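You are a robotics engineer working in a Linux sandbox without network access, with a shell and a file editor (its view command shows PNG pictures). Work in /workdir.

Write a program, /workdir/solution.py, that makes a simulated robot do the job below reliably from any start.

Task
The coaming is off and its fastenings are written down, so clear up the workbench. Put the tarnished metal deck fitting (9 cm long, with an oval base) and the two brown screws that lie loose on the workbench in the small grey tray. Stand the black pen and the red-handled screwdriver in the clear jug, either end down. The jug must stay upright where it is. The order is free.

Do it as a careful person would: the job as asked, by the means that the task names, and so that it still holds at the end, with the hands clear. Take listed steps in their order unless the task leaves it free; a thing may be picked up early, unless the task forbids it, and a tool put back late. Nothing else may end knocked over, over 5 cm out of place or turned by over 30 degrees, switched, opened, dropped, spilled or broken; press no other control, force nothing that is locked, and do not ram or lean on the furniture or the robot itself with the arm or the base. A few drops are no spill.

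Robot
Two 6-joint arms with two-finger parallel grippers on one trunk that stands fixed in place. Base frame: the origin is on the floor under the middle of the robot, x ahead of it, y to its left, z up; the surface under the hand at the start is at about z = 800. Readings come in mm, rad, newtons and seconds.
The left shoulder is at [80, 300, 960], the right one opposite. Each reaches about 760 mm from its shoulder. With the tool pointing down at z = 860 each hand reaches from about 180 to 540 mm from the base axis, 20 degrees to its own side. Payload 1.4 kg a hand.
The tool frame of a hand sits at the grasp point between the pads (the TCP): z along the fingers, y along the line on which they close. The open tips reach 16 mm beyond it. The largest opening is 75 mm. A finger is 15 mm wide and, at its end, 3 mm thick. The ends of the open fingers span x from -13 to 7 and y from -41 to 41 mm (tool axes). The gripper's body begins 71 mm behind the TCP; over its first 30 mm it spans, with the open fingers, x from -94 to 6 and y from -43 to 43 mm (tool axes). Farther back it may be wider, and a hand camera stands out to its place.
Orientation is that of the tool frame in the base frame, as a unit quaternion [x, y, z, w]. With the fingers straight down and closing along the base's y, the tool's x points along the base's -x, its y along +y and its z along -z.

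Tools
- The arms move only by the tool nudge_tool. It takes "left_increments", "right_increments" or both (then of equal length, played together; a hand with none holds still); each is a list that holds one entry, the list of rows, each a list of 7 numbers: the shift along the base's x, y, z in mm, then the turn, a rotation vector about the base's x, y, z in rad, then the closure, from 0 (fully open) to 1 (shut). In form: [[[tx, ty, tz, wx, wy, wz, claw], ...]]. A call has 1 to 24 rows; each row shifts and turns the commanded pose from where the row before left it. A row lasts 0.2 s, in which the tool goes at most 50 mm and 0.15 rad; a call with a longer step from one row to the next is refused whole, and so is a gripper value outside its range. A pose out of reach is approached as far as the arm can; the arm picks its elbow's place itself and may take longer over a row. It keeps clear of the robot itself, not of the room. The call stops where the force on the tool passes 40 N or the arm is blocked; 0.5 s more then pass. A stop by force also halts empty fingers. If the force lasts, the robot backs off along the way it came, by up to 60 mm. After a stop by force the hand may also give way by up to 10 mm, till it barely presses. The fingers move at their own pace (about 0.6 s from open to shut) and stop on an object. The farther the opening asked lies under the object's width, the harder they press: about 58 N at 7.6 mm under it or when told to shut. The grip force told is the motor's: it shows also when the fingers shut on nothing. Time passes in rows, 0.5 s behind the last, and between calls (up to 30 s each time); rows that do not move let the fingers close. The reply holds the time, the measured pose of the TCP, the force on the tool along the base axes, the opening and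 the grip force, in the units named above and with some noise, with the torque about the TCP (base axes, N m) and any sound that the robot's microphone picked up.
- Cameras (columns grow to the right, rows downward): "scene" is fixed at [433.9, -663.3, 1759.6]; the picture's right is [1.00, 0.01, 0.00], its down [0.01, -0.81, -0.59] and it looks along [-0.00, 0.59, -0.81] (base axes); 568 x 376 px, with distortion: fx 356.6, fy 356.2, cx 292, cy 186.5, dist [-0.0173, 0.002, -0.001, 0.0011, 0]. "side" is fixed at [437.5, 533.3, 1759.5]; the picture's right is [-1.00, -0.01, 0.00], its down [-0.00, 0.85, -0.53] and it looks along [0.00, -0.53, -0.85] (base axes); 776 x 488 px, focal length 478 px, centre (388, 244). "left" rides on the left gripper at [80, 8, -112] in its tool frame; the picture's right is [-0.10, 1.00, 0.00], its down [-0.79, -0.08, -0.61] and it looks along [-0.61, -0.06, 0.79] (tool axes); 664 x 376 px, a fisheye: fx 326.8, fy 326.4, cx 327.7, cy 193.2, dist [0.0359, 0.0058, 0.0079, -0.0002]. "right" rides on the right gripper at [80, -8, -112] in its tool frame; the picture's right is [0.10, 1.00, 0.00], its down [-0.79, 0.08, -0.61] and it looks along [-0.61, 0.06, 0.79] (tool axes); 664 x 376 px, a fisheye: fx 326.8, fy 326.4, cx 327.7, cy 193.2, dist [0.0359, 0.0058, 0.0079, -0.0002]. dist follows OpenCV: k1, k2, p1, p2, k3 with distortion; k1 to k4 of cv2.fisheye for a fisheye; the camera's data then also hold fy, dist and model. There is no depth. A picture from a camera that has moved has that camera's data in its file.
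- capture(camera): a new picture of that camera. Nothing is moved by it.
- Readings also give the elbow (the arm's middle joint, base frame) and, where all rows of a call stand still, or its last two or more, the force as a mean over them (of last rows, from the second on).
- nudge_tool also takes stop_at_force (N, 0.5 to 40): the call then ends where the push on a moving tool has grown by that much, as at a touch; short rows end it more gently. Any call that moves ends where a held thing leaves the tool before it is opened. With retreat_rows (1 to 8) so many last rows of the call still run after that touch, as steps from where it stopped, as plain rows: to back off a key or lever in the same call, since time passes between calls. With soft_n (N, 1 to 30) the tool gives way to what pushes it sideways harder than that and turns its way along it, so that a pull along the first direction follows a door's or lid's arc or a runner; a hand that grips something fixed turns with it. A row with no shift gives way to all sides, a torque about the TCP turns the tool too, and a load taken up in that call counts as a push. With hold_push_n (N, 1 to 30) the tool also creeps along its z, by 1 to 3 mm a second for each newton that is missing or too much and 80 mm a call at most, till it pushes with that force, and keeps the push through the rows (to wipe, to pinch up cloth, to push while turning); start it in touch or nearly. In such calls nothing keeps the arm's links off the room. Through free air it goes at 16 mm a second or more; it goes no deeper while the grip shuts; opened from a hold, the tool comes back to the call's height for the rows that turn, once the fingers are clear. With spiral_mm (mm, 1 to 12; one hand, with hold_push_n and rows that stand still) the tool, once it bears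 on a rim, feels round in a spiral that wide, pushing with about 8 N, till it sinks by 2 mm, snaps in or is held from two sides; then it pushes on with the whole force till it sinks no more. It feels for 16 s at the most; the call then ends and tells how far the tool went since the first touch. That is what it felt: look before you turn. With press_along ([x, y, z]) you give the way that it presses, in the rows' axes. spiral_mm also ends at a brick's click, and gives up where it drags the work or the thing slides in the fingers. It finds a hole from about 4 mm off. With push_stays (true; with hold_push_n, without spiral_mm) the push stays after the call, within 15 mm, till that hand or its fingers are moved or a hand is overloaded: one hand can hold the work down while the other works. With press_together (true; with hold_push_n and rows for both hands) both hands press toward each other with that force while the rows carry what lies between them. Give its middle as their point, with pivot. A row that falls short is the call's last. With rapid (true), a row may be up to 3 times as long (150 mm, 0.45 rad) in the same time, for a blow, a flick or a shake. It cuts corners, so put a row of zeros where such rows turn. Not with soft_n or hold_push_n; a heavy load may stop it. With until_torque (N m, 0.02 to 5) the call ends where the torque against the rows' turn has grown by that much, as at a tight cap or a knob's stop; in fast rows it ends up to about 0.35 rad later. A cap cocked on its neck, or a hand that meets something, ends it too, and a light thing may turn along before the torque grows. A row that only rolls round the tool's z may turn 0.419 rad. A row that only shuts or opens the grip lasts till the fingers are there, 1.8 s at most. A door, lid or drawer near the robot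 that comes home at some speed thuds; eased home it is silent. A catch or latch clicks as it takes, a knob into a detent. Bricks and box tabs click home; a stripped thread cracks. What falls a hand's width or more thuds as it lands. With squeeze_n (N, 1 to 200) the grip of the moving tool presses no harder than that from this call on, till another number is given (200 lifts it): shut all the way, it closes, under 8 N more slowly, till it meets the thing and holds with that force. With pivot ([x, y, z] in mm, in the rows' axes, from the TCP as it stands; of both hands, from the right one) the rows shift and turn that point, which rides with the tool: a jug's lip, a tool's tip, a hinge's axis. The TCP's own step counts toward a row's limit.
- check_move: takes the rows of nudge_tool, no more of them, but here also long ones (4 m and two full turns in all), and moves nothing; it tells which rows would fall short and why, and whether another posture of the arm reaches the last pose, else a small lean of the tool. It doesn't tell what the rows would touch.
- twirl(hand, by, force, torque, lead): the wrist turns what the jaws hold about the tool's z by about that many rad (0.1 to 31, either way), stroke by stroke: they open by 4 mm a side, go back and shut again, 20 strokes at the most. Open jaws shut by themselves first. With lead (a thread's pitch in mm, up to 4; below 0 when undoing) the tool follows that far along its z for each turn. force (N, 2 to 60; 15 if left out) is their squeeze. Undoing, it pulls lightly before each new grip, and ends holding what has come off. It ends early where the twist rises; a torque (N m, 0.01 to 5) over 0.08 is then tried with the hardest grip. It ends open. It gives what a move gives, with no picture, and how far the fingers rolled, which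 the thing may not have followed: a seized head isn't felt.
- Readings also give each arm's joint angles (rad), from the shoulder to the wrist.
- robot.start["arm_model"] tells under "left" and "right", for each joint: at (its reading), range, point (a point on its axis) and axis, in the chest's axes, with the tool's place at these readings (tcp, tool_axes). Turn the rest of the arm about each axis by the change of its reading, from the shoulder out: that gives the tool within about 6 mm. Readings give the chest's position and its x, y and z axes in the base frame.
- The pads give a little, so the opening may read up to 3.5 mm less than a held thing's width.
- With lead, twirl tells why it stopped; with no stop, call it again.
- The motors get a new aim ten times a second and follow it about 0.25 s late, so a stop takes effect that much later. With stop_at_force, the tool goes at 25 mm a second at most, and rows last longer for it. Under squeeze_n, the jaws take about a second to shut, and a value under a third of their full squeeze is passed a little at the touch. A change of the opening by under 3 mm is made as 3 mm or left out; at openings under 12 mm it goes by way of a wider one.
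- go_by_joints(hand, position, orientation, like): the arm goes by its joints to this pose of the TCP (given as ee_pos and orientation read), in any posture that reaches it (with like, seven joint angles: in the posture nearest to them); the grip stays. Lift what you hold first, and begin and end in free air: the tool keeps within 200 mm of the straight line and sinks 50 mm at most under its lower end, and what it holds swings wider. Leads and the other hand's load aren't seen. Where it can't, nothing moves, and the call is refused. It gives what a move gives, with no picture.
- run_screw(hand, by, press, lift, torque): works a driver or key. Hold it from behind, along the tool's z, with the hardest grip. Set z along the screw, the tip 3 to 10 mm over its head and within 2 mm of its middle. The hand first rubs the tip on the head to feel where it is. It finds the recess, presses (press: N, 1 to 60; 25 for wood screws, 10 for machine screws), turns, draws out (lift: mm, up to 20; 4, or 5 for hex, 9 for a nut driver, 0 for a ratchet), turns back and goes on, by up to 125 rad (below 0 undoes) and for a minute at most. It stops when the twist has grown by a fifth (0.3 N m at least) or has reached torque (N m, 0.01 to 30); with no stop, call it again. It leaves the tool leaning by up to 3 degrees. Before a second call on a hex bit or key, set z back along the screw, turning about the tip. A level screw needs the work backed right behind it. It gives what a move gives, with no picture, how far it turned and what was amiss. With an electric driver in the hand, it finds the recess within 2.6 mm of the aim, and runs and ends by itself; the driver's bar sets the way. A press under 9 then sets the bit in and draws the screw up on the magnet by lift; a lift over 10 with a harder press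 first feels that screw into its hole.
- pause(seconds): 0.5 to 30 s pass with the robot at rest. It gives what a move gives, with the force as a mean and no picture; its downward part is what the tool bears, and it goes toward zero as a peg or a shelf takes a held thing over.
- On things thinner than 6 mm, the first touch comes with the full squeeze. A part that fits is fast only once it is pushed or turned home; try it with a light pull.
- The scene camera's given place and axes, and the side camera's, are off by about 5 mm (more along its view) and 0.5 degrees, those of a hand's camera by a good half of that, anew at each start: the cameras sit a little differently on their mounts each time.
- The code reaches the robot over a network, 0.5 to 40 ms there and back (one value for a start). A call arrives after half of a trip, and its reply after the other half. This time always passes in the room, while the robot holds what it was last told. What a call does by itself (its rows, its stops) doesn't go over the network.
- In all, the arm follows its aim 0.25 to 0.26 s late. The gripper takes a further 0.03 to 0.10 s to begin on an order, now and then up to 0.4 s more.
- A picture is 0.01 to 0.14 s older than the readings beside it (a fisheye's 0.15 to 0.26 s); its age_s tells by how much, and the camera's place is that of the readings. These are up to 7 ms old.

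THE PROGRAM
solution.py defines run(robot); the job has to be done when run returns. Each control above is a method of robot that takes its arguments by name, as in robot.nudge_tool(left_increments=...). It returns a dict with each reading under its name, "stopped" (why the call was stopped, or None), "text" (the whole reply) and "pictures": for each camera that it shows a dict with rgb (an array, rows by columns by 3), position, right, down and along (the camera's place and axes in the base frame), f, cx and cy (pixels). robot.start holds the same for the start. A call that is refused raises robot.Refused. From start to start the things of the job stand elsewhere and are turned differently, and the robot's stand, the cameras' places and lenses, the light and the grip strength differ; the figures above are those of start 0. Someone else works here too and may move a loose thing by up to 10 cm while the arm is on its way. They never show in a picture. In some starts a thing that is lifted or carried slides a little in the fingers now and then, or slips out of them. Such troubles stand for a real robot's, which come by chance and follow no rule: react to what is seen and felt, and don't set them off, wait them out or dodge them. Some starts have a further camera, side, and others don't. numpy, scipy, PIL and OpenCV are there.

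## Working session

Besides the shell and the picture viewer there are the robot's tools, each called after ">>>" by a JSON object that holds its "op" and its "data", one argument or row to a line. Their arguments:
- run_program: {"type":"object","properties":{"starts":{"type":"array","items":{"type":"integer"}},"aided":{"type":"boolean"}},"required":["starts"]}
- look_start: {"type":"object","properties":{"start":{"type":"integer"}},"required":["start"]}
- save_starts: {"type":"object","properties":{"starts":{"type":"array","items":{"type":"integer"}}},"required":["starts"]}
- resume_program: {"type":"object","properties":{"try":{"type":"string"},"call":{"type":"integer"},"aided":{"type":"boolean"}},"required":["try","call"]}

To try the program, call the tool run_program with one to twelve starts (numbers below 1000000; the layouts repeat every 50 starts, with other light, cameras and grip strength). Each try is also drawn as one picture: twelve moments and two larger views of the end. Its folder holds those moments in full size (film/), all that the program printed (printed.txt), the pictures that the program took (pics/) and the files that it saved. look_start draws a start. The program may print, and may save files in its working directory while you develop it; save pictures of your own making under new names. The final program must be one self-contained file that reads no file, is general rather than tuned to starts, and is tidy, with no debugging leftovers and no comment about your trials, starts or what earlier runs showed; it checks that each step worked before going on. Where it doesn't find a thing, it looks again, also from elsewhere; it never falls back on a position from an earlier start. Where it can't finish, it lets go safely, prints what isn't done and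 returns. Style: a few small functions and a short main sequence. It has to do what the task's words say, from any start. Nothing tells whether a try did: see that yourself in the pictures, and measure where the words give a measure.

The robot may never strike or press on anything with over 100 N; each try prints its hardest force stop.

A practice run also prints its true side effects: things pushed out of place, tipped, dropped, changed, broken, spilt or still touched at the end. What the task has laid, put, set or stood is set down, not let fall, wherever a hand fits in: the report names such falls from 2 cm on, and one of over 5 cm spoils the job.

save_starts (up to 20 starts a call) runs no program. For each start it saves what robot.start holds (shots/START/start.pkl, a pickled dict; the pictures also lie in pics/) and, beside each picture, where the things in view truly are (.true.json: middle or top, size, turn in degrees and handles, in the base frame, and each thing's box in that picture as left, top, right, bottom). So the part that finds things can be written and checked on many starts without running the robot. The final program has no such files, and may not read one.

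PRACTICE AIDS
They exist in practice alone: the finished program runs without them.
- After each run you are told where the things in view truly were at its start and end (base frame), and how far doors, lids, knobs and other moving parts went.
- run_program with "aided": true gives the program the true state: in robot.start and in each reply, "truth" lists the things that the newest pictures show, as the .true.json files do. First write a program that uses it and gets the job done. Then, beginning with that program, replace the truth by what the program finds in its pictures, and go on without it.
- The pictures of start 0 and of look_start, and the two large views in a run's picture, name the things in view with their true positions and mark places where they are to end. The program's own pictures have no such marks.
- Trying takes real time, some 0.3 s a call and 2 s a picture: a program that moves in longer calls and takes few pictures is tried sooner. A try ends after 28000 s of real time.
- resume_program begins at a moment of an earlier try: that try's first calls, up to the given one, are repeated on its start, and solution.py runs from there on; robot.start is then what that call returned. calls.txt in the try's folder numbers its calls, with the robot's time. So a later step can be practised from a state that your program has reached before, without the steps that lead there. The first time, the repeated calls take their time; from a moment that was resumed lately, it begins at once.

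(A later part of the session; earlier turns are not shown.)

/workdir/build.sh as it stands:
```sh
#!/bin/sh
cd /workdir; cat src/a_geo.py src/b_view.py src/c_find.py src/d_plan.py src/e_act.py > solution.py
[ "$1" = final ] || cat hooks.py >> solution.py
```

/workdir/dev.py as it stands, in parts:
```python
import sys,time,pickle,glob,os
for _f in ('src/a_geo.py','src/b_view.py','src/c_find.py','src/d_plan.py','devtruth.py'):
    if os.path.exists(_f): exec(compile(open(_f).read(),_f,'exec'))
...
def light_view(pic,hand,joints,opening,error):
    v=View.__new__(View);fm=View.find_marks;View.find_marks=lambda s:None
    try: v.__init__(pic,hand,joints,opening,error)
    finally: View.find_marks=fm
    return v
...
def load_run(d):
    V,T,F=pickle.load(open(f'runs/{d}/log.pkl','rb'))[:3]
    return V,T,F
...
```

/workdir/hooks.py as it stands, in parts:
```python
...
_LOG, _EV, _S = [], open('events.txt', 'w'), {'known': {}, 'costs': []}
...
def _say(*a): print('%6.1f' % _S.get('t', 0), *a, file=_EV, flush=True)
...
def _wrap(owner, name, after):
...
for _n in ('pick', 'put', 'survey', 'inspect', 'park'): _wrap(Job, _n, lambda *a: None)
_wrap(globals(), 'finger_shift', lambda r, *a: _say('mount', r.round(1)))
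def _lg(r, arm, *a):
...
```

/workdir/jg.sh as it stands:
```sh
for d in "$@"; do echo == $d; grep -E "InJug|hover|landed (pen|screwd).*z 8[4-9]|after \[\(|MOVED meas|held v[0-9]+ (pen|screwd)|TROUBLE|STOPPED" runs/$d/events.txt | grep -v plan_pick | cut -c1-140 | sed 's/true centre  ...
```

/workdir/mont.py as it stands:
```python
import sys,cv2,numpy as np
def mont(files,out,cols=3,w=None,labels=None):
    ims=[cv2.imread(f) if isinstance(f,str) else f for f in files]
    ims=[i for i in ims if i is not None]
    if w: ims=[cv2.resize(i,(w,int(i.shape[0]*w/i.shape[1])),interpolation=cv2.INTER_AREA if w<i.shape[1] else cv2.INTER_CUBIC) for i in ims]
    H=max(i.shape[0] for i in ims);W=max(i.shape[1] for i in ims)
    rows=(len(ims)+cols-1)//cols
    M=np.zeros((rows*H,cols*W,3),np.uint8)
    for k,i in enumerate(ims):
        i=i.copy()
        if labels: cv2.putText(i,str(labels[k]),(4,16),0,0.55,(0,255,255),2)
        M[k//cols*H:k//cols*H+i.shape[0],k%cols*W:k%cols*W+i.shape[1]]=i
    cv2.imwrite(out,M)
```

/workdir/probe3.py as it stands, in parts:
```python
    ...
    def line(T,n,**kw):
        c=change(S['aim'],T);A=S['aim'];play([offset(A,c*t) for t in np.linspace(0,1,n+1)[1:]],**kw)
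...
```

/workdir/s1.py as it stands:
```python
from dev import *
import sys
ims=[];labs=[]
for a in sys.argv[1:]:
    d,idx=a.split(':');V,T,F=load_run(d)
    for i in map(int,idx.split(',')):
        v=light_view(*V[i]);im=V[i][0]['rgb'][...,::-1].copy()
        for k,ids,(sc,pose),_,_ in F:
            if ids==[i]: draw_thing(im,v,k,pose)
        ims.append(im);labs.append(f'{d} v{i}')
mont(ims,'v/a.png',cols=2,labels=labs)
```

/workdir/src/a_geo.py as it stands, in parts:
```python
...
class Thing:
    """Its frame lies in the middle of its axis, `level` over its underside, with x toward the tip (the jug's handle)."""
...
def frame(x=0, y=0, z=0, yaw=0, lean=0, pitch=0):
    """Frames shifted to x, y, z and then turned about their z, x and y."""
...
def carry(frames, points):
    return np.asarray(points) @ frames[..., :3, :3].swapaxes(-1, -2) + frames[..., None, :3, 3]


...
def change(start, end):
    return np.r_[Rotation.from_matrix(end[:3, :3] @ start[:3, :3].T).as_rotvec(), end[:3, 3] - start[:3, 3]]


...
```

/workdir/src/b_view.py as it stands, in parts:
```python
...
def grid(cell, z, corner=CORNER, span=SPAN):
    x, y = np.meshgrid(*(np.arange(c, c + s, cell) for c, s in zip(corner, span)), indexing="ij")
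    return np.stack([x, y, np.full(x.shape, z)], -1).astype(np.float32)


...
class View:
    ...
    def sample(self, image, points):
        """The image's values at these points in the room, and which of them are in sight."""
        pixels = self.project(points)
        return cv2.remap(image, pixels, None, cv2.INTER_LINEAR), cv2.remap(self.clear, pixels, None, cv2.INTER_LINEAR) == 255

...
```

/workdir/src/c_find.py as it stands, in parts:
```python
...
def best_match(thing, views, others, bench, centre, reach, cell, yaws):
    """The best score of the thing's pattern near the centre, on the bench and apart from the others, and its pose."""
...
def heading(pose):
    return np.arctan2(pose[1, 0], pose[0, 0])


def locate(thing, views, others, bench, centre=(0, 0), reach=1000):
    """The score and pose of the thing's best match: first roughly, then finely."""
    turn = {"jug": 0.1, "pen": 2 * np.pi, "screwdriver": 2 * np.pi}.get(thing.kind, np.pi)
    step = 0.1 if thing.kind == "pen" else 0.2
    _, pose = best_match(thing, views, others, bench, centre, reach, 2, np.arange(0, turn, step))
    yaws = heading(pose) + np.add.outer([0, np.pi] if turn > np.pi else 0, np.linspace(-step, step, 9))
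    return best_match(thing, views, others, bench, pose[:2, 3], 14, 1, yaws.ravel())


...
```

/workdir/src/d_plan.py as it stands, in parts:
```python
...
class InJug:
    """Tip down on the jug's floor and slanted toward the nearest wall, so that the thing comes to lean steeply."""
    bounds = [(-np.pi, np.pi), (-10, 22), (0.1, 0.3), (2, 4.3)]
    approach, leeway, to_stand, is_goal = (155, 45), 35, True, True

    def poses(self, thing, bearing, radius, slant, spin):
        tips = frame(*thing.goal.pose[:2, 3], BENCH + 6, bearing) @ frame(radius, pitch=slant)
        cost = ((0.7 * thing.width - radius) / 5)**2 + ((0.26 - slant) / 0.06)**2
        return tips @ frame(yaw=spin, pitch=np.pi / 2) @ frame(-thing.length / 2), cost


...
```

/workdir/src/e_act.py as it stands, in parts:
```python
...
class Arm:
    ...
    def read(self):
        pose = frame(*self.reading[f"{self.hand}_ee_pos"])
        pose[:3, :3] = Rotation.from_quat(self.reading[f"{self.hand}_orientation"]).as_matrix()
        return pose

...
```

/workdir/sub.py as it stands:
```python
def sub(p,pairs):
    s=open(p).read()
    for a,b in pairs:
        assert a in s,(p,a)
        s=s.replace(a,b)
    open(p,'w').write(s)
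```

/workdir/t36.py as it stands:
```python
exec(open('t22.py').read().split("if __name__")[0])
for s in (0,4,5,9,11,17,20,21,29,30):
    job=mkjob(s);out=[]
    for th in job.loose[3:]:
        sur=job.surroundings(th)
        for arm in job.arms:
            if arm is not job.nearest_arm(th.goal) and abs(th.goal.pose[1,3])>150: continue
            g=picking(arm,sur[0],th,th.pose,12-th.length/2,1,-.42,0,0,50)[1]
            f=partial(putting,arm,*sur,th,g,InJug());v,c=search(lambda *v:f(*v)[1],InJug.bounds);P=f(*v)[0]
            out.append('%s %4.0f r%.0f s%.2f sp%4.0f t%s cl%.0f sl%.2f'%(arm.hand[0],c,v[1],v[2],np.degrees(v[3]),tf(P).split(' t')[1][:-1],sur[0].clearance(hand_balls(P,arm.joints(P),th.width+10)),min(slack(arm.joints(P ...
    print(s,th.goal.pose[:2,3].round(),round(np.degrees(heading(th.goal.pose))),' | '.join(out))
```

```bash
cd /workdir; export OMP_NUM_THREADS=1 OPENBLAS_NUM_THREADS=1; python3 - <<'E'
from sub import sub
sub('src/d_plan.py',[("((0.7 * thing.width - radius) / 5)**2 + ((0.26 - slant) / 0.06)**2","((thing.width - 4 - radius) / 6)**2 + ((0.24 - slant) / 0.06)**2")])
E
./build.sh; python3 t36.py; grep -n -E "screwdriver" runs/021_start68/events.txt | cut -c1-150
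```

```text
0 [611. -23.] 96 l    9 r5 s0.10 sp 183 t60 l0 cl10 sl0.23 | r    4 r7 s0.14 sp 181 t58 l0 cl13 sl0.25 | l   20 r13 s0.10 sp 214 t61 l3 cl3 sl0.16 | r    9 r14 s0.10 sp 180 t60 l-0 cl11 sl0.29
4 [625. -50.] 0 l 1018 r6 s0.12 sp 119 t63 l-6 cl3 sl0.24 | r    5 r7 s0.14 sp 181 t58 l0 cl13 sl0.25 | l 1045 r-7 s0.10 sp 232 t62 l5 cl3 sl0.16 | r    9 r13 s0.10 sp 179 t60 l-0 cl12 sl0.30
5 [575.   0.] 0 l    1 r7 s0.18 sp 181 t56 l0 cl17 sl0.26 | r    1 r7 s0.18 sp 178 t56 l-0 cl16 sl0.28 | l    9 r13 s0.12 sp 179 t59 l-0 cl10 sl0.38 | r    9 r13 s0.13 sp 181 t58 l0 cl10 sl0.34
9 [581.   3.] -98 l    2 r8 s0.17 sp 180 t56 l0 cl16 sl0.27 | r    2 r9 s0.16 sp 180 t57 l-0 cl16 sl0.26 | l    9 r13 s0.12 sp 181 t59 l0 cl12 sl0.39 | r    9 r15 s0.10 sp 180 t60 l0 cl12 sl0.30
11 [610.  20.] 80 l    4 r6 s0.14 sp 179 t58 l-0 cl13 sl0.26 | r    9 r7 s0.10 sp 181 t60 l0 cl10 sl0.24 | l    9 r14 s0.10 sp 180 t60 l-0 cl12 sl0.28 | r   19 r7 s0.10 sp 180 t60 l0 cl10 sl0.12
17 [575. -50.] 0 l    6 r7 s0.13 sp 180 t58 l0 cl13 sl0.22 | r    0 r6 s0.21 sp 180 t54 l-0 cl17 sl0.30 | l   10 r13 s0.10 sp 181 t60 l0 cl12 sl0.23 | r    9 r12 s0.14 sp 180 t58 l-0 cl10 sl0.52
20 [629.  -0.] 106 l   11 r5 s0.10 sp 181 t60 l0 cl10 sl0.17 | r   11 r5 s0.10 sp 181 t60 l0 cl10 sl0.18 | l   23 r7 s0.10 sp 215 t61 l3 cl3 sl0.20 | r   24 r7 s0.10 sp 210 t61 l3 cl4 sl0.14
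21 [630. -74.] 81 l 1083 r-8 s0.10 sp 244 t63 l5 cl2 sl0.13 | r    3 r8 s0.14 sp 180 t58 l0 cl14 sl0.26 | l 2222 r-10 s0.10 sp 143 t61 l-3 cl4 sl-0.29 | r    9 r16 s0.11 sp 180 t60 l-0 cl10 sl0.27
29 [ 650. -182.] 98 r    2 r7 s0.17 sp 179 t56 l-0 cl16 sl0.27 | r    8 r15 s0.12 sp 179 t59 l-0 cl10 sl0.31
30 [ 625. -150.] 0 l 3106 r-9 s0.10 sp 151 t61 l-3 cl4 sl-0.53 | r    1 r6 s0.20 sp 182 t55 l0 cl17 sl0.29 | l 3291 r-10 s0.10 sp 150 t61 l-3 cl4 sl-0.58 | r    9 r13 s0.13 sp 180 t58 l0 cl10 sl0.49
6:  43.8 find screwdriver v2 0.76 (568,-289|-22) off(-4,1,1) z813 
107: 290.7 plan_pick screwdriver right (537,-276,818|h-23 t17 l-2) open 60 OnBench [2365.5, 17.2]
108: 297.7 find screwdriver v23 1.09 (570,-290|-22) off(-2,0,1) z813 reg 0.3deg 2.4mm
109: 297.7 plan_pick screwdriver right (539,-277,818|h-21 t19 l-4) open 64 OnBench [2382.8, 17.3]
115: 314.6 TROUBLE pick the screwdriver isn't in the fingers
116: 314.6 plan_pick screwdriver right (536,-276,818|h-23 t15 l-2) open 59 OnBench [2385.0, 17.3]
117: 319.7    MOVED red screwdriver [ 597. -230.  813.] by 65
118: 319.7 find screwdriver v24 0.76 (555,-213|160) off(-42,17,-179) z813 reg 0.1deg 1.1mm
119: 323.1 find screwdriver v25 0.76 (554,-212|160) off(-43,18,-179) z813 reg 0.4deg 1.1mm
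120: 323.1 plan_pick screwdriver right (551,-211,817|h-22 t13 l1) open 63 OnBench [5611.2, 16.4]
128: 353.8    MOVED red screwdriver [ 385. -345.  813.] by 195
129: 353.8   landed screwdriver true-est [ 11. -42.   0.] z 813.0 tilt 2
133: 357.2 plan_pick screwdriver right (382,-364,818|h-85 t-24 l3) open 66 InJug [9.8, 30.2]
134: 362.5 find screwdriver v26 1.27 (382,-343|-79) off(-3,2,-0) z813 reg 0.1deg 1.0mm
135: 366.3 find screwdriver v27 1.19 (382,-344|-79) off(-3,1,-0) z813 reg 0.1deg 0.8mm
136: 366.3 plan_pick screwdriver right (371,-286,818|h101 t-23 l3) open 62 InJug [9.6, 30.2]
143: 395.2    MOVED red screwdriver [364. -96. 924.] by 273
144: 395.2   held v28 screwdriver w 25.3 true centre in planned frame [2. 2. 2.]
147: 400.4    MOVED red screwdriver [ 517.  -67. 1037.] by 192
150: 407.5    MOVED red screwdriver [539. -26. 870.] by 173
151: 407.5   landed screwdriver true-est [ 1. -3. -5.] z 870.0 tilt 85
154: 411.4    MOVED red screwdriver [541. -21. 870.] by 5
158: 450.8 find screwdriver v29 0.19 (579,349|172) done 
```

```bash
cd /workdir; export OMP_NUM_THREADS=1 OPENBLAS_NUM_THREADS=1; python3 s1.py 021_start68:23,24,25,26
```

```text
(no output)
```

View /workdir/v/a.png

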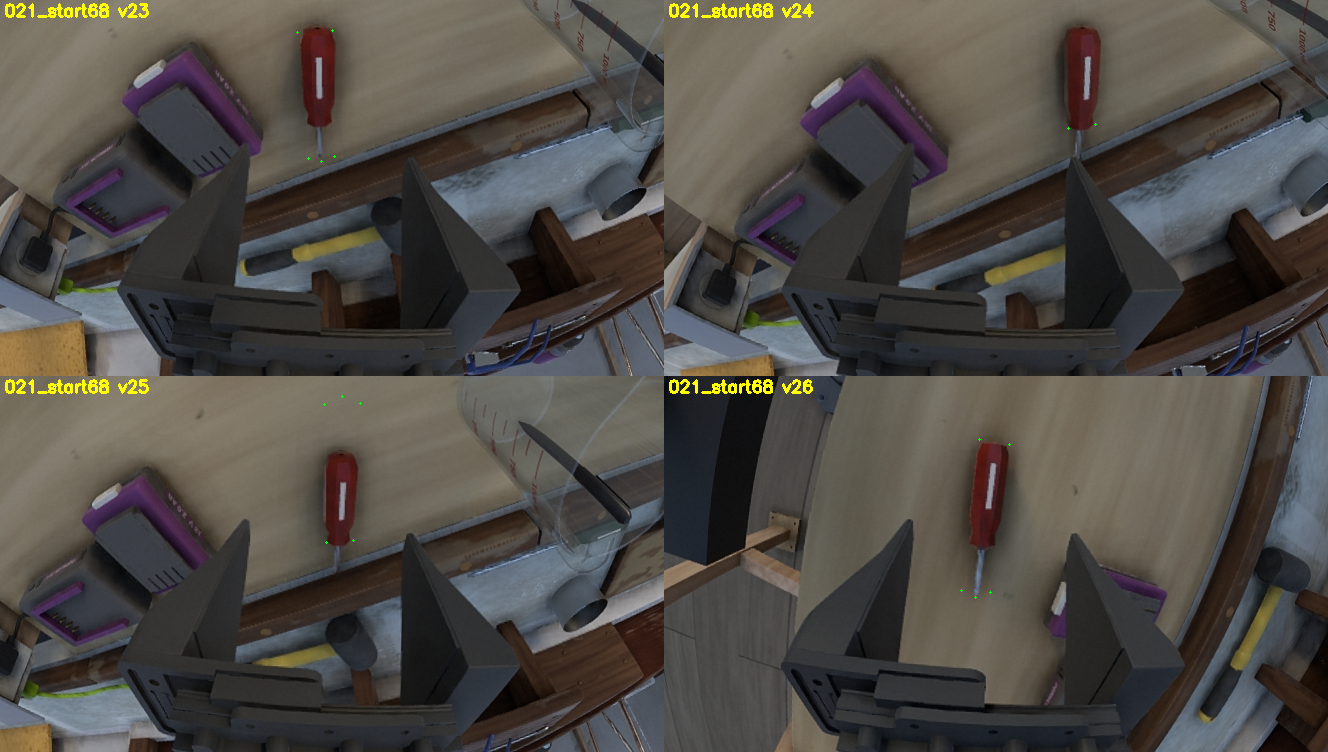

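```bash
cd /workdir; export OMP_NUM_THREADS=1 OPENBLAS_NUM_THREADS=1; cat > t47.py <<'E'
exec(open("dev.py").read())
ims=[]
for d,i in (('021_start68',23),('021_start68',26),('021_start68',27)):
    V,T,F=load_run(d);v=light_view(*V[i])
    pose=[f[2][1] for f in F if f[1]==[i]][0]
    im=v.sample(V[i][0]['rgb'],carry(pose,grid(.2,0,(-80,-22),(160,44))))[0].swapaxes(0,1)[:,:,::-1].copy()
    im=np.uint8(255*(im/255)**.7)
    for x in range(-70,80,10):
        r=int((80+x)/.2);cv2.line(im,(r,0),(r,20),(0,255,0));cv2.putText(im,str(x),(r-8,32),0,.35,(0,255,0))
    for y in range(-15,16,5):
        cc=int((y+22)/.2);cv2.line(im,(560,cc),(600,cc),(0,255,255))
    ims.append(im)
cv2.imwrite('v/a.png',np.vstack(ims))
E
python3 t47.py
```

```text
(no output)
```

View /workdir/v/a.png

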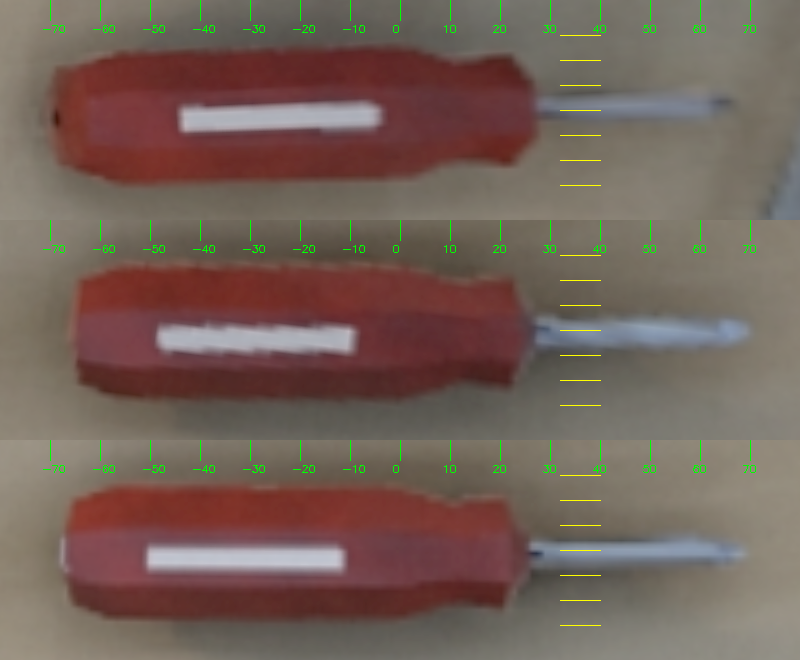

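```bash
cd /workdir; export OMP_NUM_THREADS=1 OPENBLAS_NUM_THREADS=1; cat > t48.py <<'E'
exec(open("dev.py").read())
th=Thing('screwdriver',133,26,13)
out=[]
for d in sorted(glob.glob('runs/0[12]*_start*/log.pkl')):
    d=d.split('/')[1]
    if int(d[:3])<13: continue
    V,T,F=load_run(d)
    for k,ids,(sc,pose),oth,a in F:
        tr=[u for u in (T[ids[0]][1] or [])+(T[ids[-1]][1] or []) if u['name']=='red screwdriver']
        if k!='screwdriver' or not tr or tr[0]['centre'][2]>820: continue
        vs=[light_view(*V[i]) for i in ids];c=np.array(tr[0]['centre'][:2]);y=np.radians(tr[0]['yaw'])
        if np.linalg.norm(c-pose[:2,3])>60: continue
        u=np.array([np.cos(y),np.sin(y)])
        g=best_match(th,vs,[],a[0],c,10,1,y+np.linspace(-.1,.1,5));b=best_match(th,vs,[],a[0],c-42*u,10,1,y+np.pi+np.linspace(-.1,.1,5))
        e=np.linalg.inv(frame(*c,0,y))@g[1]
        out.append((len(ids),g[0],g[0]-b[0],e[0,3],e[1,3]))
        if g[0]-b[0]<.12: print(d,ids[0],len(ids),'%.2f %.2f'%(g[0],b[0]),a[0],c)
out=np.array(out)
for m in out[:,0]==1,out[:,0]>1: print(m.sum(),np.percentile(out[m,1:],[0,10,50,90,100],axis=0).T)
E
python3 t48.py
```

```text
50 [[  0.74   1.04   1.19   1.27   1.43]
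 [  0.15   0.37   0.44   0.49   0.52]
 [-10.55  -8.25  -3.04  -0.78   3.13]
 [ -5.17  -2.58  -0.39   2.17   3.16]]
22 [[ 0.63  0.79  0.88  1.03  1.03]
 [ 0.17  0.23  0.33  0.38  0.4 ]
 [-8.54 -7.18 -1.93 -0.07  2.94]
 [-6.1  -2.08 -0.45  1.39  2.54]]
```

```bash
cd /workdir; export OMP_NUM_THREADS=1 OPENBLAS_NUM_THREADS=1; python3 - <<'E'
from sub import sub
sub('src/c_find.py',[("""    return best_match(thing, views, others, bench, pose[:2, 3], 14, 1, yaws.ravel())""",
"""    reach = 48 if thing.kind == "screwdriver" else 14  # turned round its handle, it has its middle elsewhere
    return best_match(thing, views, others, bench, pose[:2, 3], reach, 1, yaws.ravel())""")])
E
cat > t49.py <<'E'
exec(open("dev.py").read())
V,T,F=load_run('021_start68');th=Thing('screwdriver',133,26,13)
for k,ids,(sc,pose),oth,a in F:
    if k=='screwdriver':
        t=time.time();r=locate(th,[light_view(*V[i]) for i in ids],[],*a);print(ids[0],sc,r[0],r[1][:2,3],np.degrees(heading(r[1])),time.time()-t)
E
python3 t49.py; ./build.sh; cat t20.py | head -30; timeout 500 python3 t20.py | tail -5; rm -f events.txt moves.txt log.pkl
```

```text
2 0.7552007 0.755123 [ 568. -289.] -21.954900872814264 1.4496781826019287
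23 1.0886846 1.0886846 [ 570. -290.] -21.954900872814264 0.2427058219909668
24 0.7599282 0.90127784 [ 594. -228.] -22.436606339023623 0.23743295669555664
25 0.7631409 0.95590043 [ 595. -228.] -22.436606339023623 0.2540571689605713
26 1.2728338 1.2728338 [ 381.76 -342.64] -79.25068038589664 0.29769062995910645
27 1.1854163 1.1854163 [ 381.76 -343.64] -79.25068038589664 0.2985506057739258
29 0.19391721 0.19388449 [579. 349.] 171.88733853924697 1.4086189270019531
import sys;sys.argv=['x']
src=open('fake.py').read().replace('import cProfile;cProfile.runctx("G[\\"run\\"](R())",globals(),{},"/tmp/fk/prof")','')
exec(src[:src.index('import cProfile')] if 'import cProfile' in src else src)
import time
r=G['_Robot'](R());j=G['Job'](r);t=time.process_time();j.survey();print('survey',time.process_time()-t)
th=j.loose[3];t=time.process_time();_,arm,pose,*_=j.plan_pick(th,j.arms[1:]);print('plan',time.process_time()-t)
try: j.inspect(arm,th,pose)
except Exception as e: print(repr(e))
print(time.process_time()-t)
arm.touch_down(pose);arm.rise(70)
arm.load,arm.grip=th,G['picking'](arm,j.room(),th,th.pose,-54,1,-.4,0,0,50)[1];print(j.plan_put(arm,G['InJug']()).round(2));arm.let_go();j.free_hands()
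3.3791698419999996
[[-4.6000e-01 -4.4000e-01  7.7000e-01  6.2053e+02]
 [-2.3000e-01  9.0000e-01  3.8000e-01 -1.1790e+01]
 [-8.6000e-01  0.0000e+00 -5.2000e-01  9.3183e+02]
 [ 0.0000e+00  0.0000e+00  0.0000e+00  1.0000e+00]]
```

```bash
cd /workdir; export OMP_NUM_THREADS=1 OPENBLAS_NUM_THREADS=1; sed -i 's/(155, 45), 35/(165, 50), 35/' src/d_plan.py; sed -i 's/155,45/165,50/' t36.py; sed -i 's/- 176)/- 190)/' hooks.py; python3 - <<'E'
from sub import sub
sub('hooks.py',[("_wrap(globals(), 'finger_shift'","_wrap(globals(), 'seen_grip', lambda r, v, th, g: _say('  sag %.0f' % np.degrees(np.linalg.norm(change(g, r)[:3])), 'score', _S['costs'][-1]))\n_wrap(globals(), 'finger_shift'")])
E
sed -i 's/hover|landed/hover|sag [1-9]|landed/' jg.sh; ./build.sh; python3 t36.py
```

```text
0 [611. -23.] 96 l   12 r6 s0.10 sp 180 t60 l0 cl10 sl0.14 | r    6 r9 s0.13 sp 180 t59 l0 cl13 sl0.23 | l   26 r8 s0.10 sp 215 t61 l3 cl3 sl0.11 | r   10 r13 s0.10 sp 180 t60 l0 cl11 sl0.24
4 [625. -50.] 0 l 1028 r-4 s0.10 sp 229 t62 l4 cl3 sl0.10 | r    6 r8 s0.12 sp 180 t59 l-0 cl12 sl0.24 | l 1045 r-9 s0.10 sp 246 t64 l5 cl3 sl0.23 | r   10 r14 s0.10 sp 179 t60 l-0 cl12 sl0.22
5 [575.   0.] 0 l    2 r7 s0.17 sp 180 t56 l0 cl15 sl0.26 | r    2 r8 s0.16 sp 179 t57 l-0 cl16 sl0.26 | l    9 r13 s0.13 sp 182 t59 l0 cl10 sl0.33 | r    9 r13 s0.13 sp 180 t59 l-0 cl10 sl0.29
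9 [581.   3.] -98 l    3 r6 s0.16 sp 180 t57 l-0 cl15 sl0.27 | r    3 r6 s0.16 sp 180 t57 l-0 cl15 sl0.26 | l    9 r15 s0.11 sp 180 t59 l0 cl10 sl0.29 | r    9 r12 s0.12 sp 179 t59 l-0 cl12 sl0.28
11 [610.  20.] 80 l    5 r8 s0.13 sp 179 t59 l-0 cl13 sl0.23 | r   11 r5 s0.10 sp 181 t60 l0 cl10 sl0.19 | l   10 r15 s0.10 sp 179 t60 l-0 cl12 sl0.22 | r   23 r8 s0.10 sp 149 t61 l-3 cl3 sl0.18
17 [575. -50.] 0 l    7 r5 s0.12 sp 179 t59 l-0 cl11 sl0.21 | r    1 r6 s0.21 sp 180 t54 l-0 cl16 sl0.29 | l   12 r12 s0.10 sp 180 t60 l-0 cl12 sl0.17 | r    9 r12 s0.13 sp 180 t58 l-0 cl10 sl0.48
20 [629.  -0.] 106 l   15 r2 s0.10 sp 178 t60 l-0 cl8 sl0.13 | r   15 r3 s0.10 sp 177 t60 l-0 cl8 sl0.12 | l   29 r2 s0.10 sp 214 t61 l3 cl3 sl0.16 | r   28 r3 s0.10 sp 145 t61 l-3 cl3 sl0.16
21 [630. -74.] 81 l 1088 r-10 s0.10 sp 245 t64 l5 cl2 sl0.07 | r    5 r6 s0.14 sp 180 t58 l0 cl13 sl0.24 | l 2359 r-10 s0.10 sp 213 t61 l3 cl3 sl-0.33 | r    9 r14 s0.10 sp 180 t60 l-0 cl12 sl0.26
29 [ 650. -182.] 98 r    3 r7 s0.16 sp 180 t57 l-0 cl15 sl0.25 | r    9 r15 s0.12 sp 179 t59 l-0 cl10 sl0.32
30 [ 625. -150.] 0 l 3185 r-7 s0.10 sp 145 t61 l-3 cl3 sl-0.55 | r    1 r7 s0.18 sp 179 t55 l-0 cl17 sl0.28 | l 3364 r-10 s0.10 sp 147 t61 l-3 cl3 sl-0.60 | r    9 r14 s0.12 sp 179 t59 l-0 cl10 sl0.47
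```

```bash
cd /workdir; export OMP_NUM_THREADS=1 OPENBLAS_NUM_THREADS=1; sed -i 's/(165, 50), 35/(158, 62), 35/' src/d_plan.py; sed -i 's/165,50/158,62/' t36.py; ./build.sh; python3 t36.py | cut -c1-200
```

```text
0 [611. -23.] 96 l    8 r6 s0.11 sp 181 t60 l0 cl10 sl0.24 | r    4 r8 s0.15 sp 182 t58 l0 cl14 sl0.25 | l   16 r10 s0.10 sp 180 t60 l-0 cl11 sl0.12 | r    9 r15 s0.11 sp 177 t60 l-0 cl10 sl0.28
4 [625. -50.] 0 l   22 r-4 s0.10 sp 212 t61 l3 cl3 sl0.15 | r    4 r9 s0.14 sp 180 t58 l0 cl14 sl0.24 | l   45 r-6 s0.10 sp 150 t61 l-3 cl4 sl0.05 | r    9 r14 s0.10 sp 179 t60 l-0 cl12 sl0.33
5 [575.   0.] 0 l    1 r7 s0.18 sp 181 t55 l0 cl17 sl0.28 | r    1 r7 s0.18 sp 180 t55 l-0 cl17 sl0.28 | l    9 r13 s0.13 sp 181 t59 l0 cl10 sl0.36 | r    9 r13 s0.12 sp 177 t59 l-0 cl10 sl0.45
9 [581.   3.] -98 l    1 r7 s0.18 sp 180 t56 l0 cl16 sl0.28 | r    2 r7 s0.17 sp 179 t56 l-0 cl16 sl0.27 | l    9 r12 s0.13 sp 181 t58 l0 cl10 sl0.37 | r    9 r12 s0.12 sp 180 t59 l0 cl12 sl0.32
11 [610.  20.] 80 l    4 r8 s0.15 sp 180 t58 l0 cl14 sl0.25 | r    7 r7 s0.11 sp 180 t60 l-0 cl11 sl0.23 | l    9 r16 s0.11 sp 180 t60 l0 cl10 sl0.28 | r   14 r12 s0.10 sp 181 t60 l0 cl11 sl0.13
17 [575. -50.] 0 l    5 r7 s0.13 sp 181 t58 l0 cl13 sl0.26 | r    0 r6 s0.22 sp 177 t54 l-1 cl16 sl0.33 | l    9 r13 s0.10 sp 181 t60 l0 cl12 sl0.28 | r    9 r13 s0.13 sp 179 t59 l-0 cl10 sl0.59
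20 [629.  -0.] 106 l    9 r6 s0.10 sp 181 t60 l0 cl10 sl0.24 | r    9 r6 s0.10 sp 180 t60 l-0 cl10 sl0.23 | l   20 r7 s0.10 sp 180 t60 l-0 cl10 sl0.10 | r   20 r8 s0.10 sp 179 t60 l-0 cl10 sl0.09
21 [630. -74.] 81 l 1074 r6 s0.10 sp 115 t64 l-5 cl2 sl0.20 | r    3 r7 s0.15 sp 180 t57 l-0 cl14 sl0.27 | l 1086 r6 s0.10 sp 246 t64 l5 cl2 sl0.08 | r    9 r14 s0.12 sp 179 t59 l-0 cl10 sl0.29
29 [ 650. -182.] 98 r    2 r7 s0.17 sp 179 t56 l-0 cl16 sl0.26 | r    8 r12 s0.14 sp 179 t58 l-0 cl10 sl0.29
30 [ 625. -150.] 0 l 2916 r-9 s0.10 sp 151 t61 l-3 cl4 sl-0.48 | r    1 r5 s0.20 sp 179 t54 l-0 cl17 sl0.30 | l 3099 r-9 s0.10 sp 147 t61 l-3 cl3 sl-0.53 | r    9 r14 s0.12 sp 180 t59 l-0 cl10 sl0.32
```

>>> {"op": "run_program", "data": {
  "starts": [24,25,26,27,28,29,1,2],
  "aided": true
}}

```text
start 24: the program ran to its end; ended at 376 s after 222 calls; force stops 0; side effects: none; picture: runs/022_start24/film.png
truly, at the start (base frame, mm): red screwdriver middle [402.0, -326.0, 813.0], turned -100.0 degrees; measuring jug middle [558.0, -60.0, 872.0], turned -166.0 degrees; black pen middle [611.0, -208.0, 806.0], turned -42.0 degrees; old bronze screw middle [432.0, 121.0, 805.0], turned 171.0 degrees; screw tray middle [483.0, 290.0, 816.0], turned 10.0 degrees; old bronze screw middle [365.0, 106.0, 805.0], turned 44.0 degrees; fairlead middle [671.0, 120.0, 820.0], turned -63.0 degrees; spare pack release button middle [573.0, -390.0, 825.0], slid to -0.0 (shut 0.0, open 4.0); battery pack middle [630.0, -390.0, 822.0], turned 180.0 degrees; wooden wedge middle [670.0, 340.0, 809.0], turned -180.0 degrees; wooden wedge middle [670.0, 386.0, 809.0], turned -180.0 degrees; wooden wedge middle [670.0, 432.0, 809.0], turned -180.0 degrees; battery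 charger middle [660.0, -535.0, 824.0], turned 90.0 degrees; aft toe rail middle [788.0, 293.0, 819.0], turned 90.0 degrees; forward toe rail middle [788.0, -352.0, 819.0], turned 90.0 degrees; battery charger cord middle [658.0, -657.0, 811.0]
truly, at the end (base frame, mm): red screwdriver middle [596.0, -58.0, 868.0], turned 178.0 degrees; measuring jug middle [556.0, -57.0, 872.0], turned -161.0 degrees; black pen middle [598.0, -37.0, 865.0], turned 10.0 degrees; old bronze screw middle [523.0, 307.0, 807.0], turned 99.0 degrees; screw tray middle [482.0, 290.0, 816.0], turned 10.0 degrees; old bronze screw middle [514.0, 316.0, 808.0], turned -80.0 degrees; fairlead middle [494.0, 284.0, 827.0], turned -13.0 degrees; spare pack release button middle [573.0, -390.0, 825.0], slid to -0.0 (shut 0.0, open 4.0); battery pack middle [630.0, -390.0, 822.0], turned 180.0 degrees; wooden wedge middle [670.0, 432.0, 809.0], turned -180.0 degrees; wooden wedge middle [670.0, 386.0, 809.0], turned -180.0 degrees; wooden wedge middle [670.0, 340.0, 809.0], turned -180.0 degrees; battery charger middle [660.0, -535.0, 824.0], turned 90.0 degrees
truly, parts that move: spare pack release button slides from 0 (shut) to 4 (open) mm: -0 at the start, -0 to -0 on the way, -0 at the end

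start 25: the program ran to its end; ended at 544 s after 312 calls; force stops 0; side effects: none; picture: runs/022_start25/film.png
truly, at the start (base frame, mm): red screwdriver middle [431.0, -181.0, 813.0], turned -74.0 degrees; measuring jug middle [495.0, 0.0, 872.0], turned 0.0 degrees; black pen middle [354.0, -293.0, 806.0], turned -105.0 degrees; old bronze screw middle [390.0, 84.0, 805.0], turned 5.0 degrees; screw tray middle [407.0, 245.0, 816.0], turned 79.0 degrees; old bronze screw middle [301.0, 161.0, 805.0], turned -23.0 degrees; fairlead middle [523.0, 187.0, 820.0], turned -67.0 degrees; spare pack release button middle [423.0, -340.0, 825.0], slid to -0.0 (shut 0.0, open 4.0); battery pack middle [480.0, -340.0, 822.0], turned 180.0 degrees; wooden wedge middle [520.0, 390.0, 809.0], turned -180.0 degrees; wooden wedge middle [520.0, 436.0, 809.0], turned -180.0 degrees; wooden wedge middle [520.0, 482.0, 809.0], turned -180.0 degrees; battery charger middle [510.0, -485.0, 824.0], turned 90.0 degrees; forward toe rail middle [638.0, -302.0, 819.0], turned 90.0 degrees; aft toe rail middle [638.0, 343.0, 819.0], turned 90.0 degrees; sanding block middle [705.0, 360.0, 815.0], turned 92.0 degrees
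truly, at the end (base frame, mm): red screwdriver middle [515.0, -17.0, 870.0], turned 146.0 degrees; measuring jug middle [501.0, -4.0, 872.0], turned -1.0 degrees; black pen middle [498.0, 24.0, 867.0], turned 77.0 degrees; old bronze screw middle [428.0, 273.0, 808.0], turned 70.0 degrees; screw tray middle [403.0, 247.0, 816.0], turned 80.0 degrees; old bronze screw middle [403.0, 286.0, 808.0], turned -127.0 degrees; fairlead middle [408.0, 248.0, 826.0], turned 82.0 degrees; spare pack release button middle [423.0, -340.0, 825.0], slid to -0.0 (shut 0.0, open 4.0); battery pack middle [480.0, -340.0, 822.0], turned 180.0 degrees; battery charger middle [510.0, -485.0, 824.0], turned 90.0 degrees; wooden wedge middle [520.0, 436.0, 809.0], turned -180.0 degrees; wooden wedge middle [520.0, 482.0, 809.0], turned -180.0 degrees; wooden wedge middle [520.0, 390.0, 809.0], turned -180.0 degrees; battery charger plug middle [495.0, -648.0, 875.0], turned -180.0 degrees; battery charger cord middle [508.0, -607.0, 811.0]; aft toe rail middle [638.0, 343.0, 819.0], turned 90.0 degrees
truly, parts that move: spare pack release button slides from 0 (shut) to 4 (open) mm: -0 at the start, -0 to -0 on the way, -0 at the end
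there is no room for the pen
there is no room for the pen
there is no room for the pen

start 26: the program ran to its end; ended at 394 s after 224 calls; force stops 0; side effects: none; picture: runs/022_start26/film.png
truly, at the start (base frame, mm): red screwdriver middle [389.0, -45.0, 813.0], turned 111.0 degrees; measuring jug middle [539.0, -96.0, 872.0], turned -93.0 degrees; black pen middle [542.0, -244.0, 806.0], turned -152.0 degrees; old bronze screw middle [450.0, 61.0, 805.0], turned -108.0 degrees; screw tray middle [398.0, 264.0, 816.0], turned -93.0 degrees; old bronze screw middle [315.0, 143.0, 805.0], turned 52.0 degrees; fairlead middle [550.0, 85.0, 820.0], turned 117.0 degrees; spare pack release button middle [423.0, -390.0, 825.0], slid to -0.0 (shut 0.0, open 4.0); battery pack middle [480.0, -390.0, 822.0], turned 180.0 degrees; wooden wedge middle [520.0, 340.0, 809.0], turned -180.0 degrees; wooden wedge middle [520.0, 386.0, 809.0], turned -180.0 degrees; wooden wedge middle [520.0, 432.0, 809.0], turned -180.0 degrees; aft toe rail middle [638.0, 293.0, 819.0], turned 90.0 degrees; forward toe rail middle [638.0, -352.0, 819.0], turned 90.0 degrees; battery charger middle [510.0, -535.0, 824.0], turned 90.0 degrees; sanding block middle [705.0, 310.0, 815.0], turned 92.0 degrees
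truly, at the end (base frame, mm): red screwdriver middle [560.0, -80.0, 857.0], turned -85.0 degrees; measuring jug middle [541.0, -95.0, 872.0], turned -97.0 degrees; black pen middle [541.0, -76.0, 846.0], turned 82.0 degrees; old bronze screw middle [433.0, 305.0, 808.0], turned 99.0 degrees; screw tray middle [393.0, 265.0, 816.0], turned -93.0 degrees; old bronze screw middle [394.0, 304.0, 808.0], turned -88.0 degrees; fairlead middle [379.0, 269.0, 827.0], turned -86.0 degrees; spare pack release button middle [423.0, -390.0, 825.0], slid to -0.0 (shut 0.0, open 4.0); battery pack middle [480.0, -390.0, 822.0], turned 180.0 degrees; wooden wedge middle [520.0, 432.0, 809.0], turned -180.0 degrees; wooden wedge middle [520.0, 386.0, 809.0], turned -180.0 degrees; battery charger middle [510.0, -535.0, 824.0], turned 90.0 degrees; wooden wedge middle [520.0, 340.0, 809.0], turned -180.0 degrees; battery charger plug middle [495.0, -698.0, 875.0], turned -180.0 degrees; battery charger cord middle [508.0, -657.0, 811.0]; forward toe rail middle [638.0, -352.0, 819.0], turned 90.0 degrees
truly, parts that move: spare pack release button slides from 0 (shut) to 4 (open) mm: -0 at the start, -0 to -0 on the way, -0 at the end; sheet winch turns from 0 (shut) to 360 (open) degrees: 0 at the start, 0 to 0 on the way, 0 at the end

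start 27: the program ran to its end; ended at 370 s after 222 calls; force stops 0; side effects: none; picture: runs/022_start27/film.png
truly, at the start (base frame, mm): red screwdriver middle [437.0, -143.0, 813.0], turned -89.0 degrees; measuring jug middle [545.0, 0.0, 872.0], turned 0.0 degrees; black pen middle [565.0, -97.0, 806.0], turned -9.0 degrees; old bronze screw middle [353.0, 215.0, 805.0], turned 78.0 degrees; screw tray middle [536.0, 269.0, 816.0], turned -17.0 degrees; old bronze screw middle [255.0, 343.0, 805.0], turned -49.0 degrees; fairlead middle [464.0, 131.0, 820.0], turned 127.0 degrees; spare pack release button middle [473.0, -340.0, 825.0], slid to -0.0 (shut 0.0, open 4.0); battery pack middle [530.0, -340.0, 822.0], turned 180.0 degrees; wooden wedge middle [570.0, 390.0, 809.0], turned -180.0 degrees; wooden wedge middle [570.0, 436.0, 809.0], turned -180.0 degrees; wooden wedge middle [570.0, 482.0, 809.0], turned -180.0 degrees; battery charger middle [560.0, -485.0, 824.0], turned 90.0 degrees; aft toe rail middle [688.0, 343.0, 819.0], turned 90.0 degrees; forward toe rail middle [688.0, -302.0, 819.0], turned 90.0 degrees; battery charger cord middle [558.0, -607.0, 811.0]
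truly, at the end (base frame, mm): red screwdriver middle [543.0, 30.0, 870.0], turned -96.0 degrees; measuring jug middle [545.0, 0.0, 872.0], turned 0.0 degrees; black pen middle [557.0, -10.0, 867.0], turned -20.0 degrees; old bronze screw middle [492.0, 267.0, 808.0], turned -16.0 degrees; screw tray middle [535.0, 270.0, 816.0], turned -16.0 degrees; fairlead middle [542.0, 266.0, 829.0], turned 159.0 degrees; spare pack release button middle [473.0, -340.0, 825.0], slid to -0.0 (shut 0.0, open 4.0); battery pack middle [530.0, -340.0, 822.0], turned 180.0 degrees; wooden wedge middle [570.0, 436.0, 809.0], turned -180.0 degrees; wooden wedge middle [570.0, 482.0, 809.0], turned -180.0 degrees; wooden wedge middle [570.0, 390.0, 809.0], turned -180.0 degrees; battery charger middle [560.0, -485.0, 824.0], turned 90.0 degrees; battery charger plug middle [545.0, -648.0, 875.0], turned -180.0 degrees; battery charger cord middle [558.0, -607.0, 811.0]
truly, parts that move: spare pack release button slides from 0 (shut) to 4 (open) mm: -0 at the start, -0 to -0 on the way, -0 at the end

start 28: the program ran to its end; ended at 489 s after 283 calls; force stops 0; side effects: none; picture: runs/022_start28/film.png
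truly, at the start (base frame, mm): red screwdriver middle [402.0, -368.0, 813.0], turned -134.0 degrees; measuring jug middle [441.0, -103.0, 872.0], turned 150.0 degrees; black pen middle [635.0, -136.0, 806.0], turned 79.0 degrees; old bronze screw middle [430.0, 79.0, 805.0], turned -30.0 degrees; screw tray middle [467.0, 192.0, 816.0], turned 18.0 degrees; old bronze screw middle [327.0, 292.0, 805.0], turned 17.0 degrees; fairlead middle [652.0, 210.0, 820.0], turned 150.0 degrees; spare pack release button middle [523.0, -390.0, 825.0], slid to -0.0 (shut 0.0, open 4.0); battery pack middle [580.0, -390.0, 822.0], turned 180.0 degrees; wooden wedge middle [620.0, 340.0, 809.0], turned -180.0 degrees; wooden wedge middle [620.0, 386.0, 809.0], turned -180.0 degrees; wooden wedge middle [620.0, 432.0, 809.0], turned -180.0 degrees; battery charger middle [610.0, -535.0, 824.0], turned 90.0 degrees; aft toe rail middle [738.0, 293.0, 819.0], turned 90.0 degrees; forward toe rail middle [738.0, -352.0, 819.0], turned 90.0 degrees; sanding block middle [805.0, 310.0, 815.0], turned 92.0 degrees
truly, at the end (base frame, mm): red screwdriver middle [459.0, -83.0, 869.0], turned -104.0 degrees; measuring jug middle [441.0, -103.0, 872.0], turned 150.0 degrees; black pen middle [455.0, -109.0, 851.0], turned 23.0 degrees; old bronze screw middle [499.0, 203.0, 808.0], turned -63.0 degrees; screw tray middle [460.0, 181.0, 816.0], turned 20.0 degrees; old bronze screw middle [509.0, 211.0, 807.0], turned -65.0 degrees; fairlead middle [449.0, 179.0, 819.0], turned 160.0 degrees; spare pack release button middle [523.0, -390.0, 825.0], slid to -0.0 (shut 0.0, open 4.0); battery pack middle [580.0, -390.0, 822.0], turned 180.0 degrees; wooden wedge middle [620.0, 432.0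, 809.0], turned -180.0 degrees; wooden wedge middle [620.0, 386.0, 809.0], turned -180.0 degrees; battery charger middle [610.0, -535.0, 824.0], turned 90.0 degrees; wooden wedge middle [620.0, 340.0, 809.0], turned -180.0 degrees; battery charger plug middle [595.0, -698.0, 875.0], turned -180.0 degrees; battery charger cord middle [608.0, -657.0, 811.0]
truly, parts that move: spare pack release button slides from 0 (shut) to 4 (open) mm: -0 at the start, -0 to -0 on the way, -0 at the end
the fitting has slipped out

start 29: the program ran to its end; ended at 360 s after 222 calls; force stops 0; side effects: none; picture: runs/022_start29/film.png
truly, at the start (base frame, mm): red screwdriver middle [496.0, -92.0, 813.0], turned 156.0 degrees; measuring jug middle [647.0, -162.0, 872.0], turned 98.0 degrees; black pen middle [507.0, -388.0, 806.0], turned -89.0 degrees; old bronze screw middle [524.0, 163.0, 805.0], turned 149.0 degrees; screw tray middle [485.0, 320.0, 816.0], turned 58.0 degrees; old bronze screw middle [365.0, 206.0, 805.0], turned -31.0 degrees; fairlead middle [620.0, 66.0, 820.0], turned -124.0 degrees; spare pack release button middle [573.0, -390.0, 825.0], slid to -0.0 (shut 0.0, open 4.0); battery pack middle [630.0, -390.0, 822.0], turned 180.0 degrees; wooden wedge middle [670.0, 340.0, 809.0], turned -180.0 degrees; wooden wedge middle [670.0, 386.0, 809.0], turned -180.0 degrees; wooden wedge middle [670.0, 432.0, 809.0], turned -180.0 degrees; battery charger middle [660.0, -535.0, 824.0], turned 90.0 degrees; forward toe rail middle [788.0, -352.0, 819.0], turned 90.0 degrees; aft toe rail middle [788.0, 293.0, 819.0], turned 90.0 degrees; battery charger cord middle [658.0, -657.0, 811.0]
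truly, at the end (base frame, mm): red screwdriver middle [674.0, -173.0, 870.0], turned -172.0 degrees; measuring jug middle [649.0, -163.0, 872.0], turned 96.0 degrees; black pen middle [694.0, -172.0, 868.0], turned 85.0 degrees; old bronze screw middle [503.0, 341.0, 812.0], turned -95.0 degrees; screw tray middle [484.0, 317.0, 816.0], turned 57.0 degrees; old bronze screw middle [502.0, 354.0, 808.0], turned -39.0 degrees; fairlead middle [475.0, 319.0, 824.0], turned -92.0 degrees; spare pack release button middle [573.0, -390.0, 825.0], slid to -0.0 (shut 0.0, open 4.0); battery pack middle [630.0, -390.0, 822.0], turned 180.0 degrees; wooden wedge middle [670.0, 432.0, 809.0], turned -180.0 degrees; wooden wedge middle [670.0, 386.0, 809.0], turned -180.0 degrees; battery charger middle [660.0, -535.0, 824.0], turned 90.0 degrees; wooden wedge middle [670.0, 340.0, 809.0], turned -180.0 degrees
truly, parts that move: spare pack release button slides from 0 (shut) to 4 (open) mm: -0 at the start, -0 to -0 on the way, -0 at the end

start 1: the program ran to its end; ended at 375 s after 225 calls; force stops 0; side effects: none; picture: runs/022_start1/film.png
truly, at the start (base frame, mm): red screwdriver middle [337.0, -255.0, 813.0], turned -131.0 degrees; measuring jug middle [495.0, -100.0, 872.0], turned 0.0 degrees; black pen middle [487.0, -263.0, 806.0], turned -102.0 degrees; old bronze screw middle [414.0, 60.0, 805.0], turned -54.0 degrees; screw tray middle [517.0, 156.0, 816.0], turned 180.0 degrees; old bronze screw middle [330.0, 92.0, 805.0], turned -47.0 degrees; fairlead middle [529.0, -3.0, 820.0], turned 176.0 degrees; wooden wedge middle [520.0, 290.0, 809.0], turned -180.0 degrees; wooden wedge middle [520.0, 336.0, 809.0],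 turned -180.0 degrees; spare pack release button middle [423.0, -440.0, 825.0], slid to -0.0 (shut 0.0, open 4.0); wooden wedge middle [520.0, 382.0, 809.0], turned -180.0 degrees; battery pack middle [480.0, -440.0, 822.0], turned 180.0 degrees; aft toe rail middle [638.0, 243.0, 819.0], turned 90.0 degrees; forward toe rail middle [638.0, -402.0, 819.0], turned 90.0 degrees; battery charger middle [510.0, -585.0, 824.0], turned 90.0 degrees; sanding block middle [705.0, 260.0, 815.0], turned 92.0 degrees
truly, at the end (base frame, mm): red screwdriver middle [471.0, -98.0, 854.0], turned 59.0 degrees; measuring jug middle [490.0, -101.0, 872.0], turned 3.0 degrees; black pen middle [496.0, -106.0, 863.0], turned -15.0 degrees; old bronze screw middle [564.0, 166.0, 808.0], turned -104.0 degrees; screw tray middle [515.0, 154.0, 816.0], turned 179.0 degrees; old bronze screw middle [549.0, 174.0, 808.0], turned -90.0 degrees; fairlead middle [508.0, 147.0, 824.0], turned 168.0 degrees; spare pack release button middle [423.0, -440.0, 825.0], slid to -0.0 (shut 0.0, open 4.0); battery pack middle [480.0, -440.0, 822.0], turned 180.0 degrees; wooden wedge middle [520.0, 382.0, 809.0], turned -180.0 degrees; wooden wedge middle [520.0, 336.0, 809.0], turned -180.0 degrees; battery charger middle [510.0, -585.0, 824.0], turned 90.0 degrees; wooden wedge middle [520.0, 290.0, 809.0], turned -180.0 degrees; battery charger plug middle [495.0, -748.0, 875.0], turned -180.0 degrees; battery charger cord middle [508.0, -707.0, 811.0]; forward toe rail middle [638.0, -402.0, 819.0], turned 90.0 degrees
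truly, parts that move: spare pack release button slides from 0 (shut) to 4 (open) mm: -0 at the start, -0 to -0 on the way, -0 at the end

start 2: the program ran to its end; ended at 415 s after 246 calls; force stops 0; side effects: none; picture: runs/022_start2/film.png
truly, at the start (base frame, mm): red screwdriver middle [363.0, -170.0, 813.0], turned 112.0 degrees; measuring jug middle [526.0, -149.0, 872.0], turned 170.0 degrees; black pen middle [382.0, -294.0, 806.0], turned -159.0 degrees; old bronze screw middle [486.0, -55.0, 805.0], turned 2.0 degrees; screw tray middle [363.0, 163.0, 816.0], turned 53.0 degrees; old bronze screw middle [383.0, 29.0, 805.0], turned -97.0 degrees; fairlead middle [617.0, 30.0, 820.0], turned 94.0 degrees; spare pack release button middle [473.0, -440.0, 825.0], slid to -0.0 (shut 0.0, open 4.0); wooden wedge middle [570.0, 290.0, 809.0], turned -180.0 degrees; wooden wedge middle [570.0, 336.0, 809.0], turned -180.0 degrees; wooden wedge middle [570.0, 382.0, 809.0], turned -180.0 degrees; battery pack middle [530.0, -440.0, 822.0], turned 180.0 degrees; aft toe rail middle [688.0, 243.0, 819.0], turned 90.0 degrees; forward toe rail middle [688.0, -402.0, 819.0], turned 90.0 degrees; battery charger middle [560.0, -585.0, 824.0], turned 90.0 degrees; sanding block middle [755.0, 260.0, 815.0], turned 92.0 degrees
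truly, at the end (base frame, mm): red screwdriver middle [572.0, -167.0, 870.0], turned 128.0 degrees; measuring jug middle [526.0, -148.0, 872.0], turned 170.0 degrees; black pen middle [565.0, -132.0, 868.0], turned 40.0 degrees; old bronze screw middle [388.0, 201.0, 809.0], turned -23.0 degrees; screw tray middle [362.0, 165.0, 816.0], turned 53.0 degrees; old bronze screw middle [396.0, 186.0, 808.0], turned -117.0 degrees; fairlead middle [357.0, 168.0, 824.0], turned -134.0 degrees; spare pack release button middle [473.0, -440.0, 825.0], slid to -0.0 (shut 0.0, open 4.0); battery pack middle [530.0, -440.0, 822.0], turned 180.0 degrees; wooden wedge middle [570.0, 382.0, 809.0], turned -180.0 degrees; wooden wedge middle [570.0, 336.0, 809.0], turned -180.0 degrees; battery charger middle [560.0, -585.0, 824.0], turned 90.0 degrees; wooden wedge middle [570.0, 290.0, 809.0], turned -180.0 degrees; battery charger plug middle [545.0, -748.0, 875.0], turned -180.0 degrees; battery charger cord middle [558.0, -707.0, 811.0]; forward toe rail middle [688.0, -402.0, 819.0], turned 90.0 degrees
truly, parts that move: spare pack release button slides from 0 (shut) to 4 (open) mm: -0 at the start, -0 to -0 on the way, -0 at the end
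the screwdriver isn't in the fingers
```

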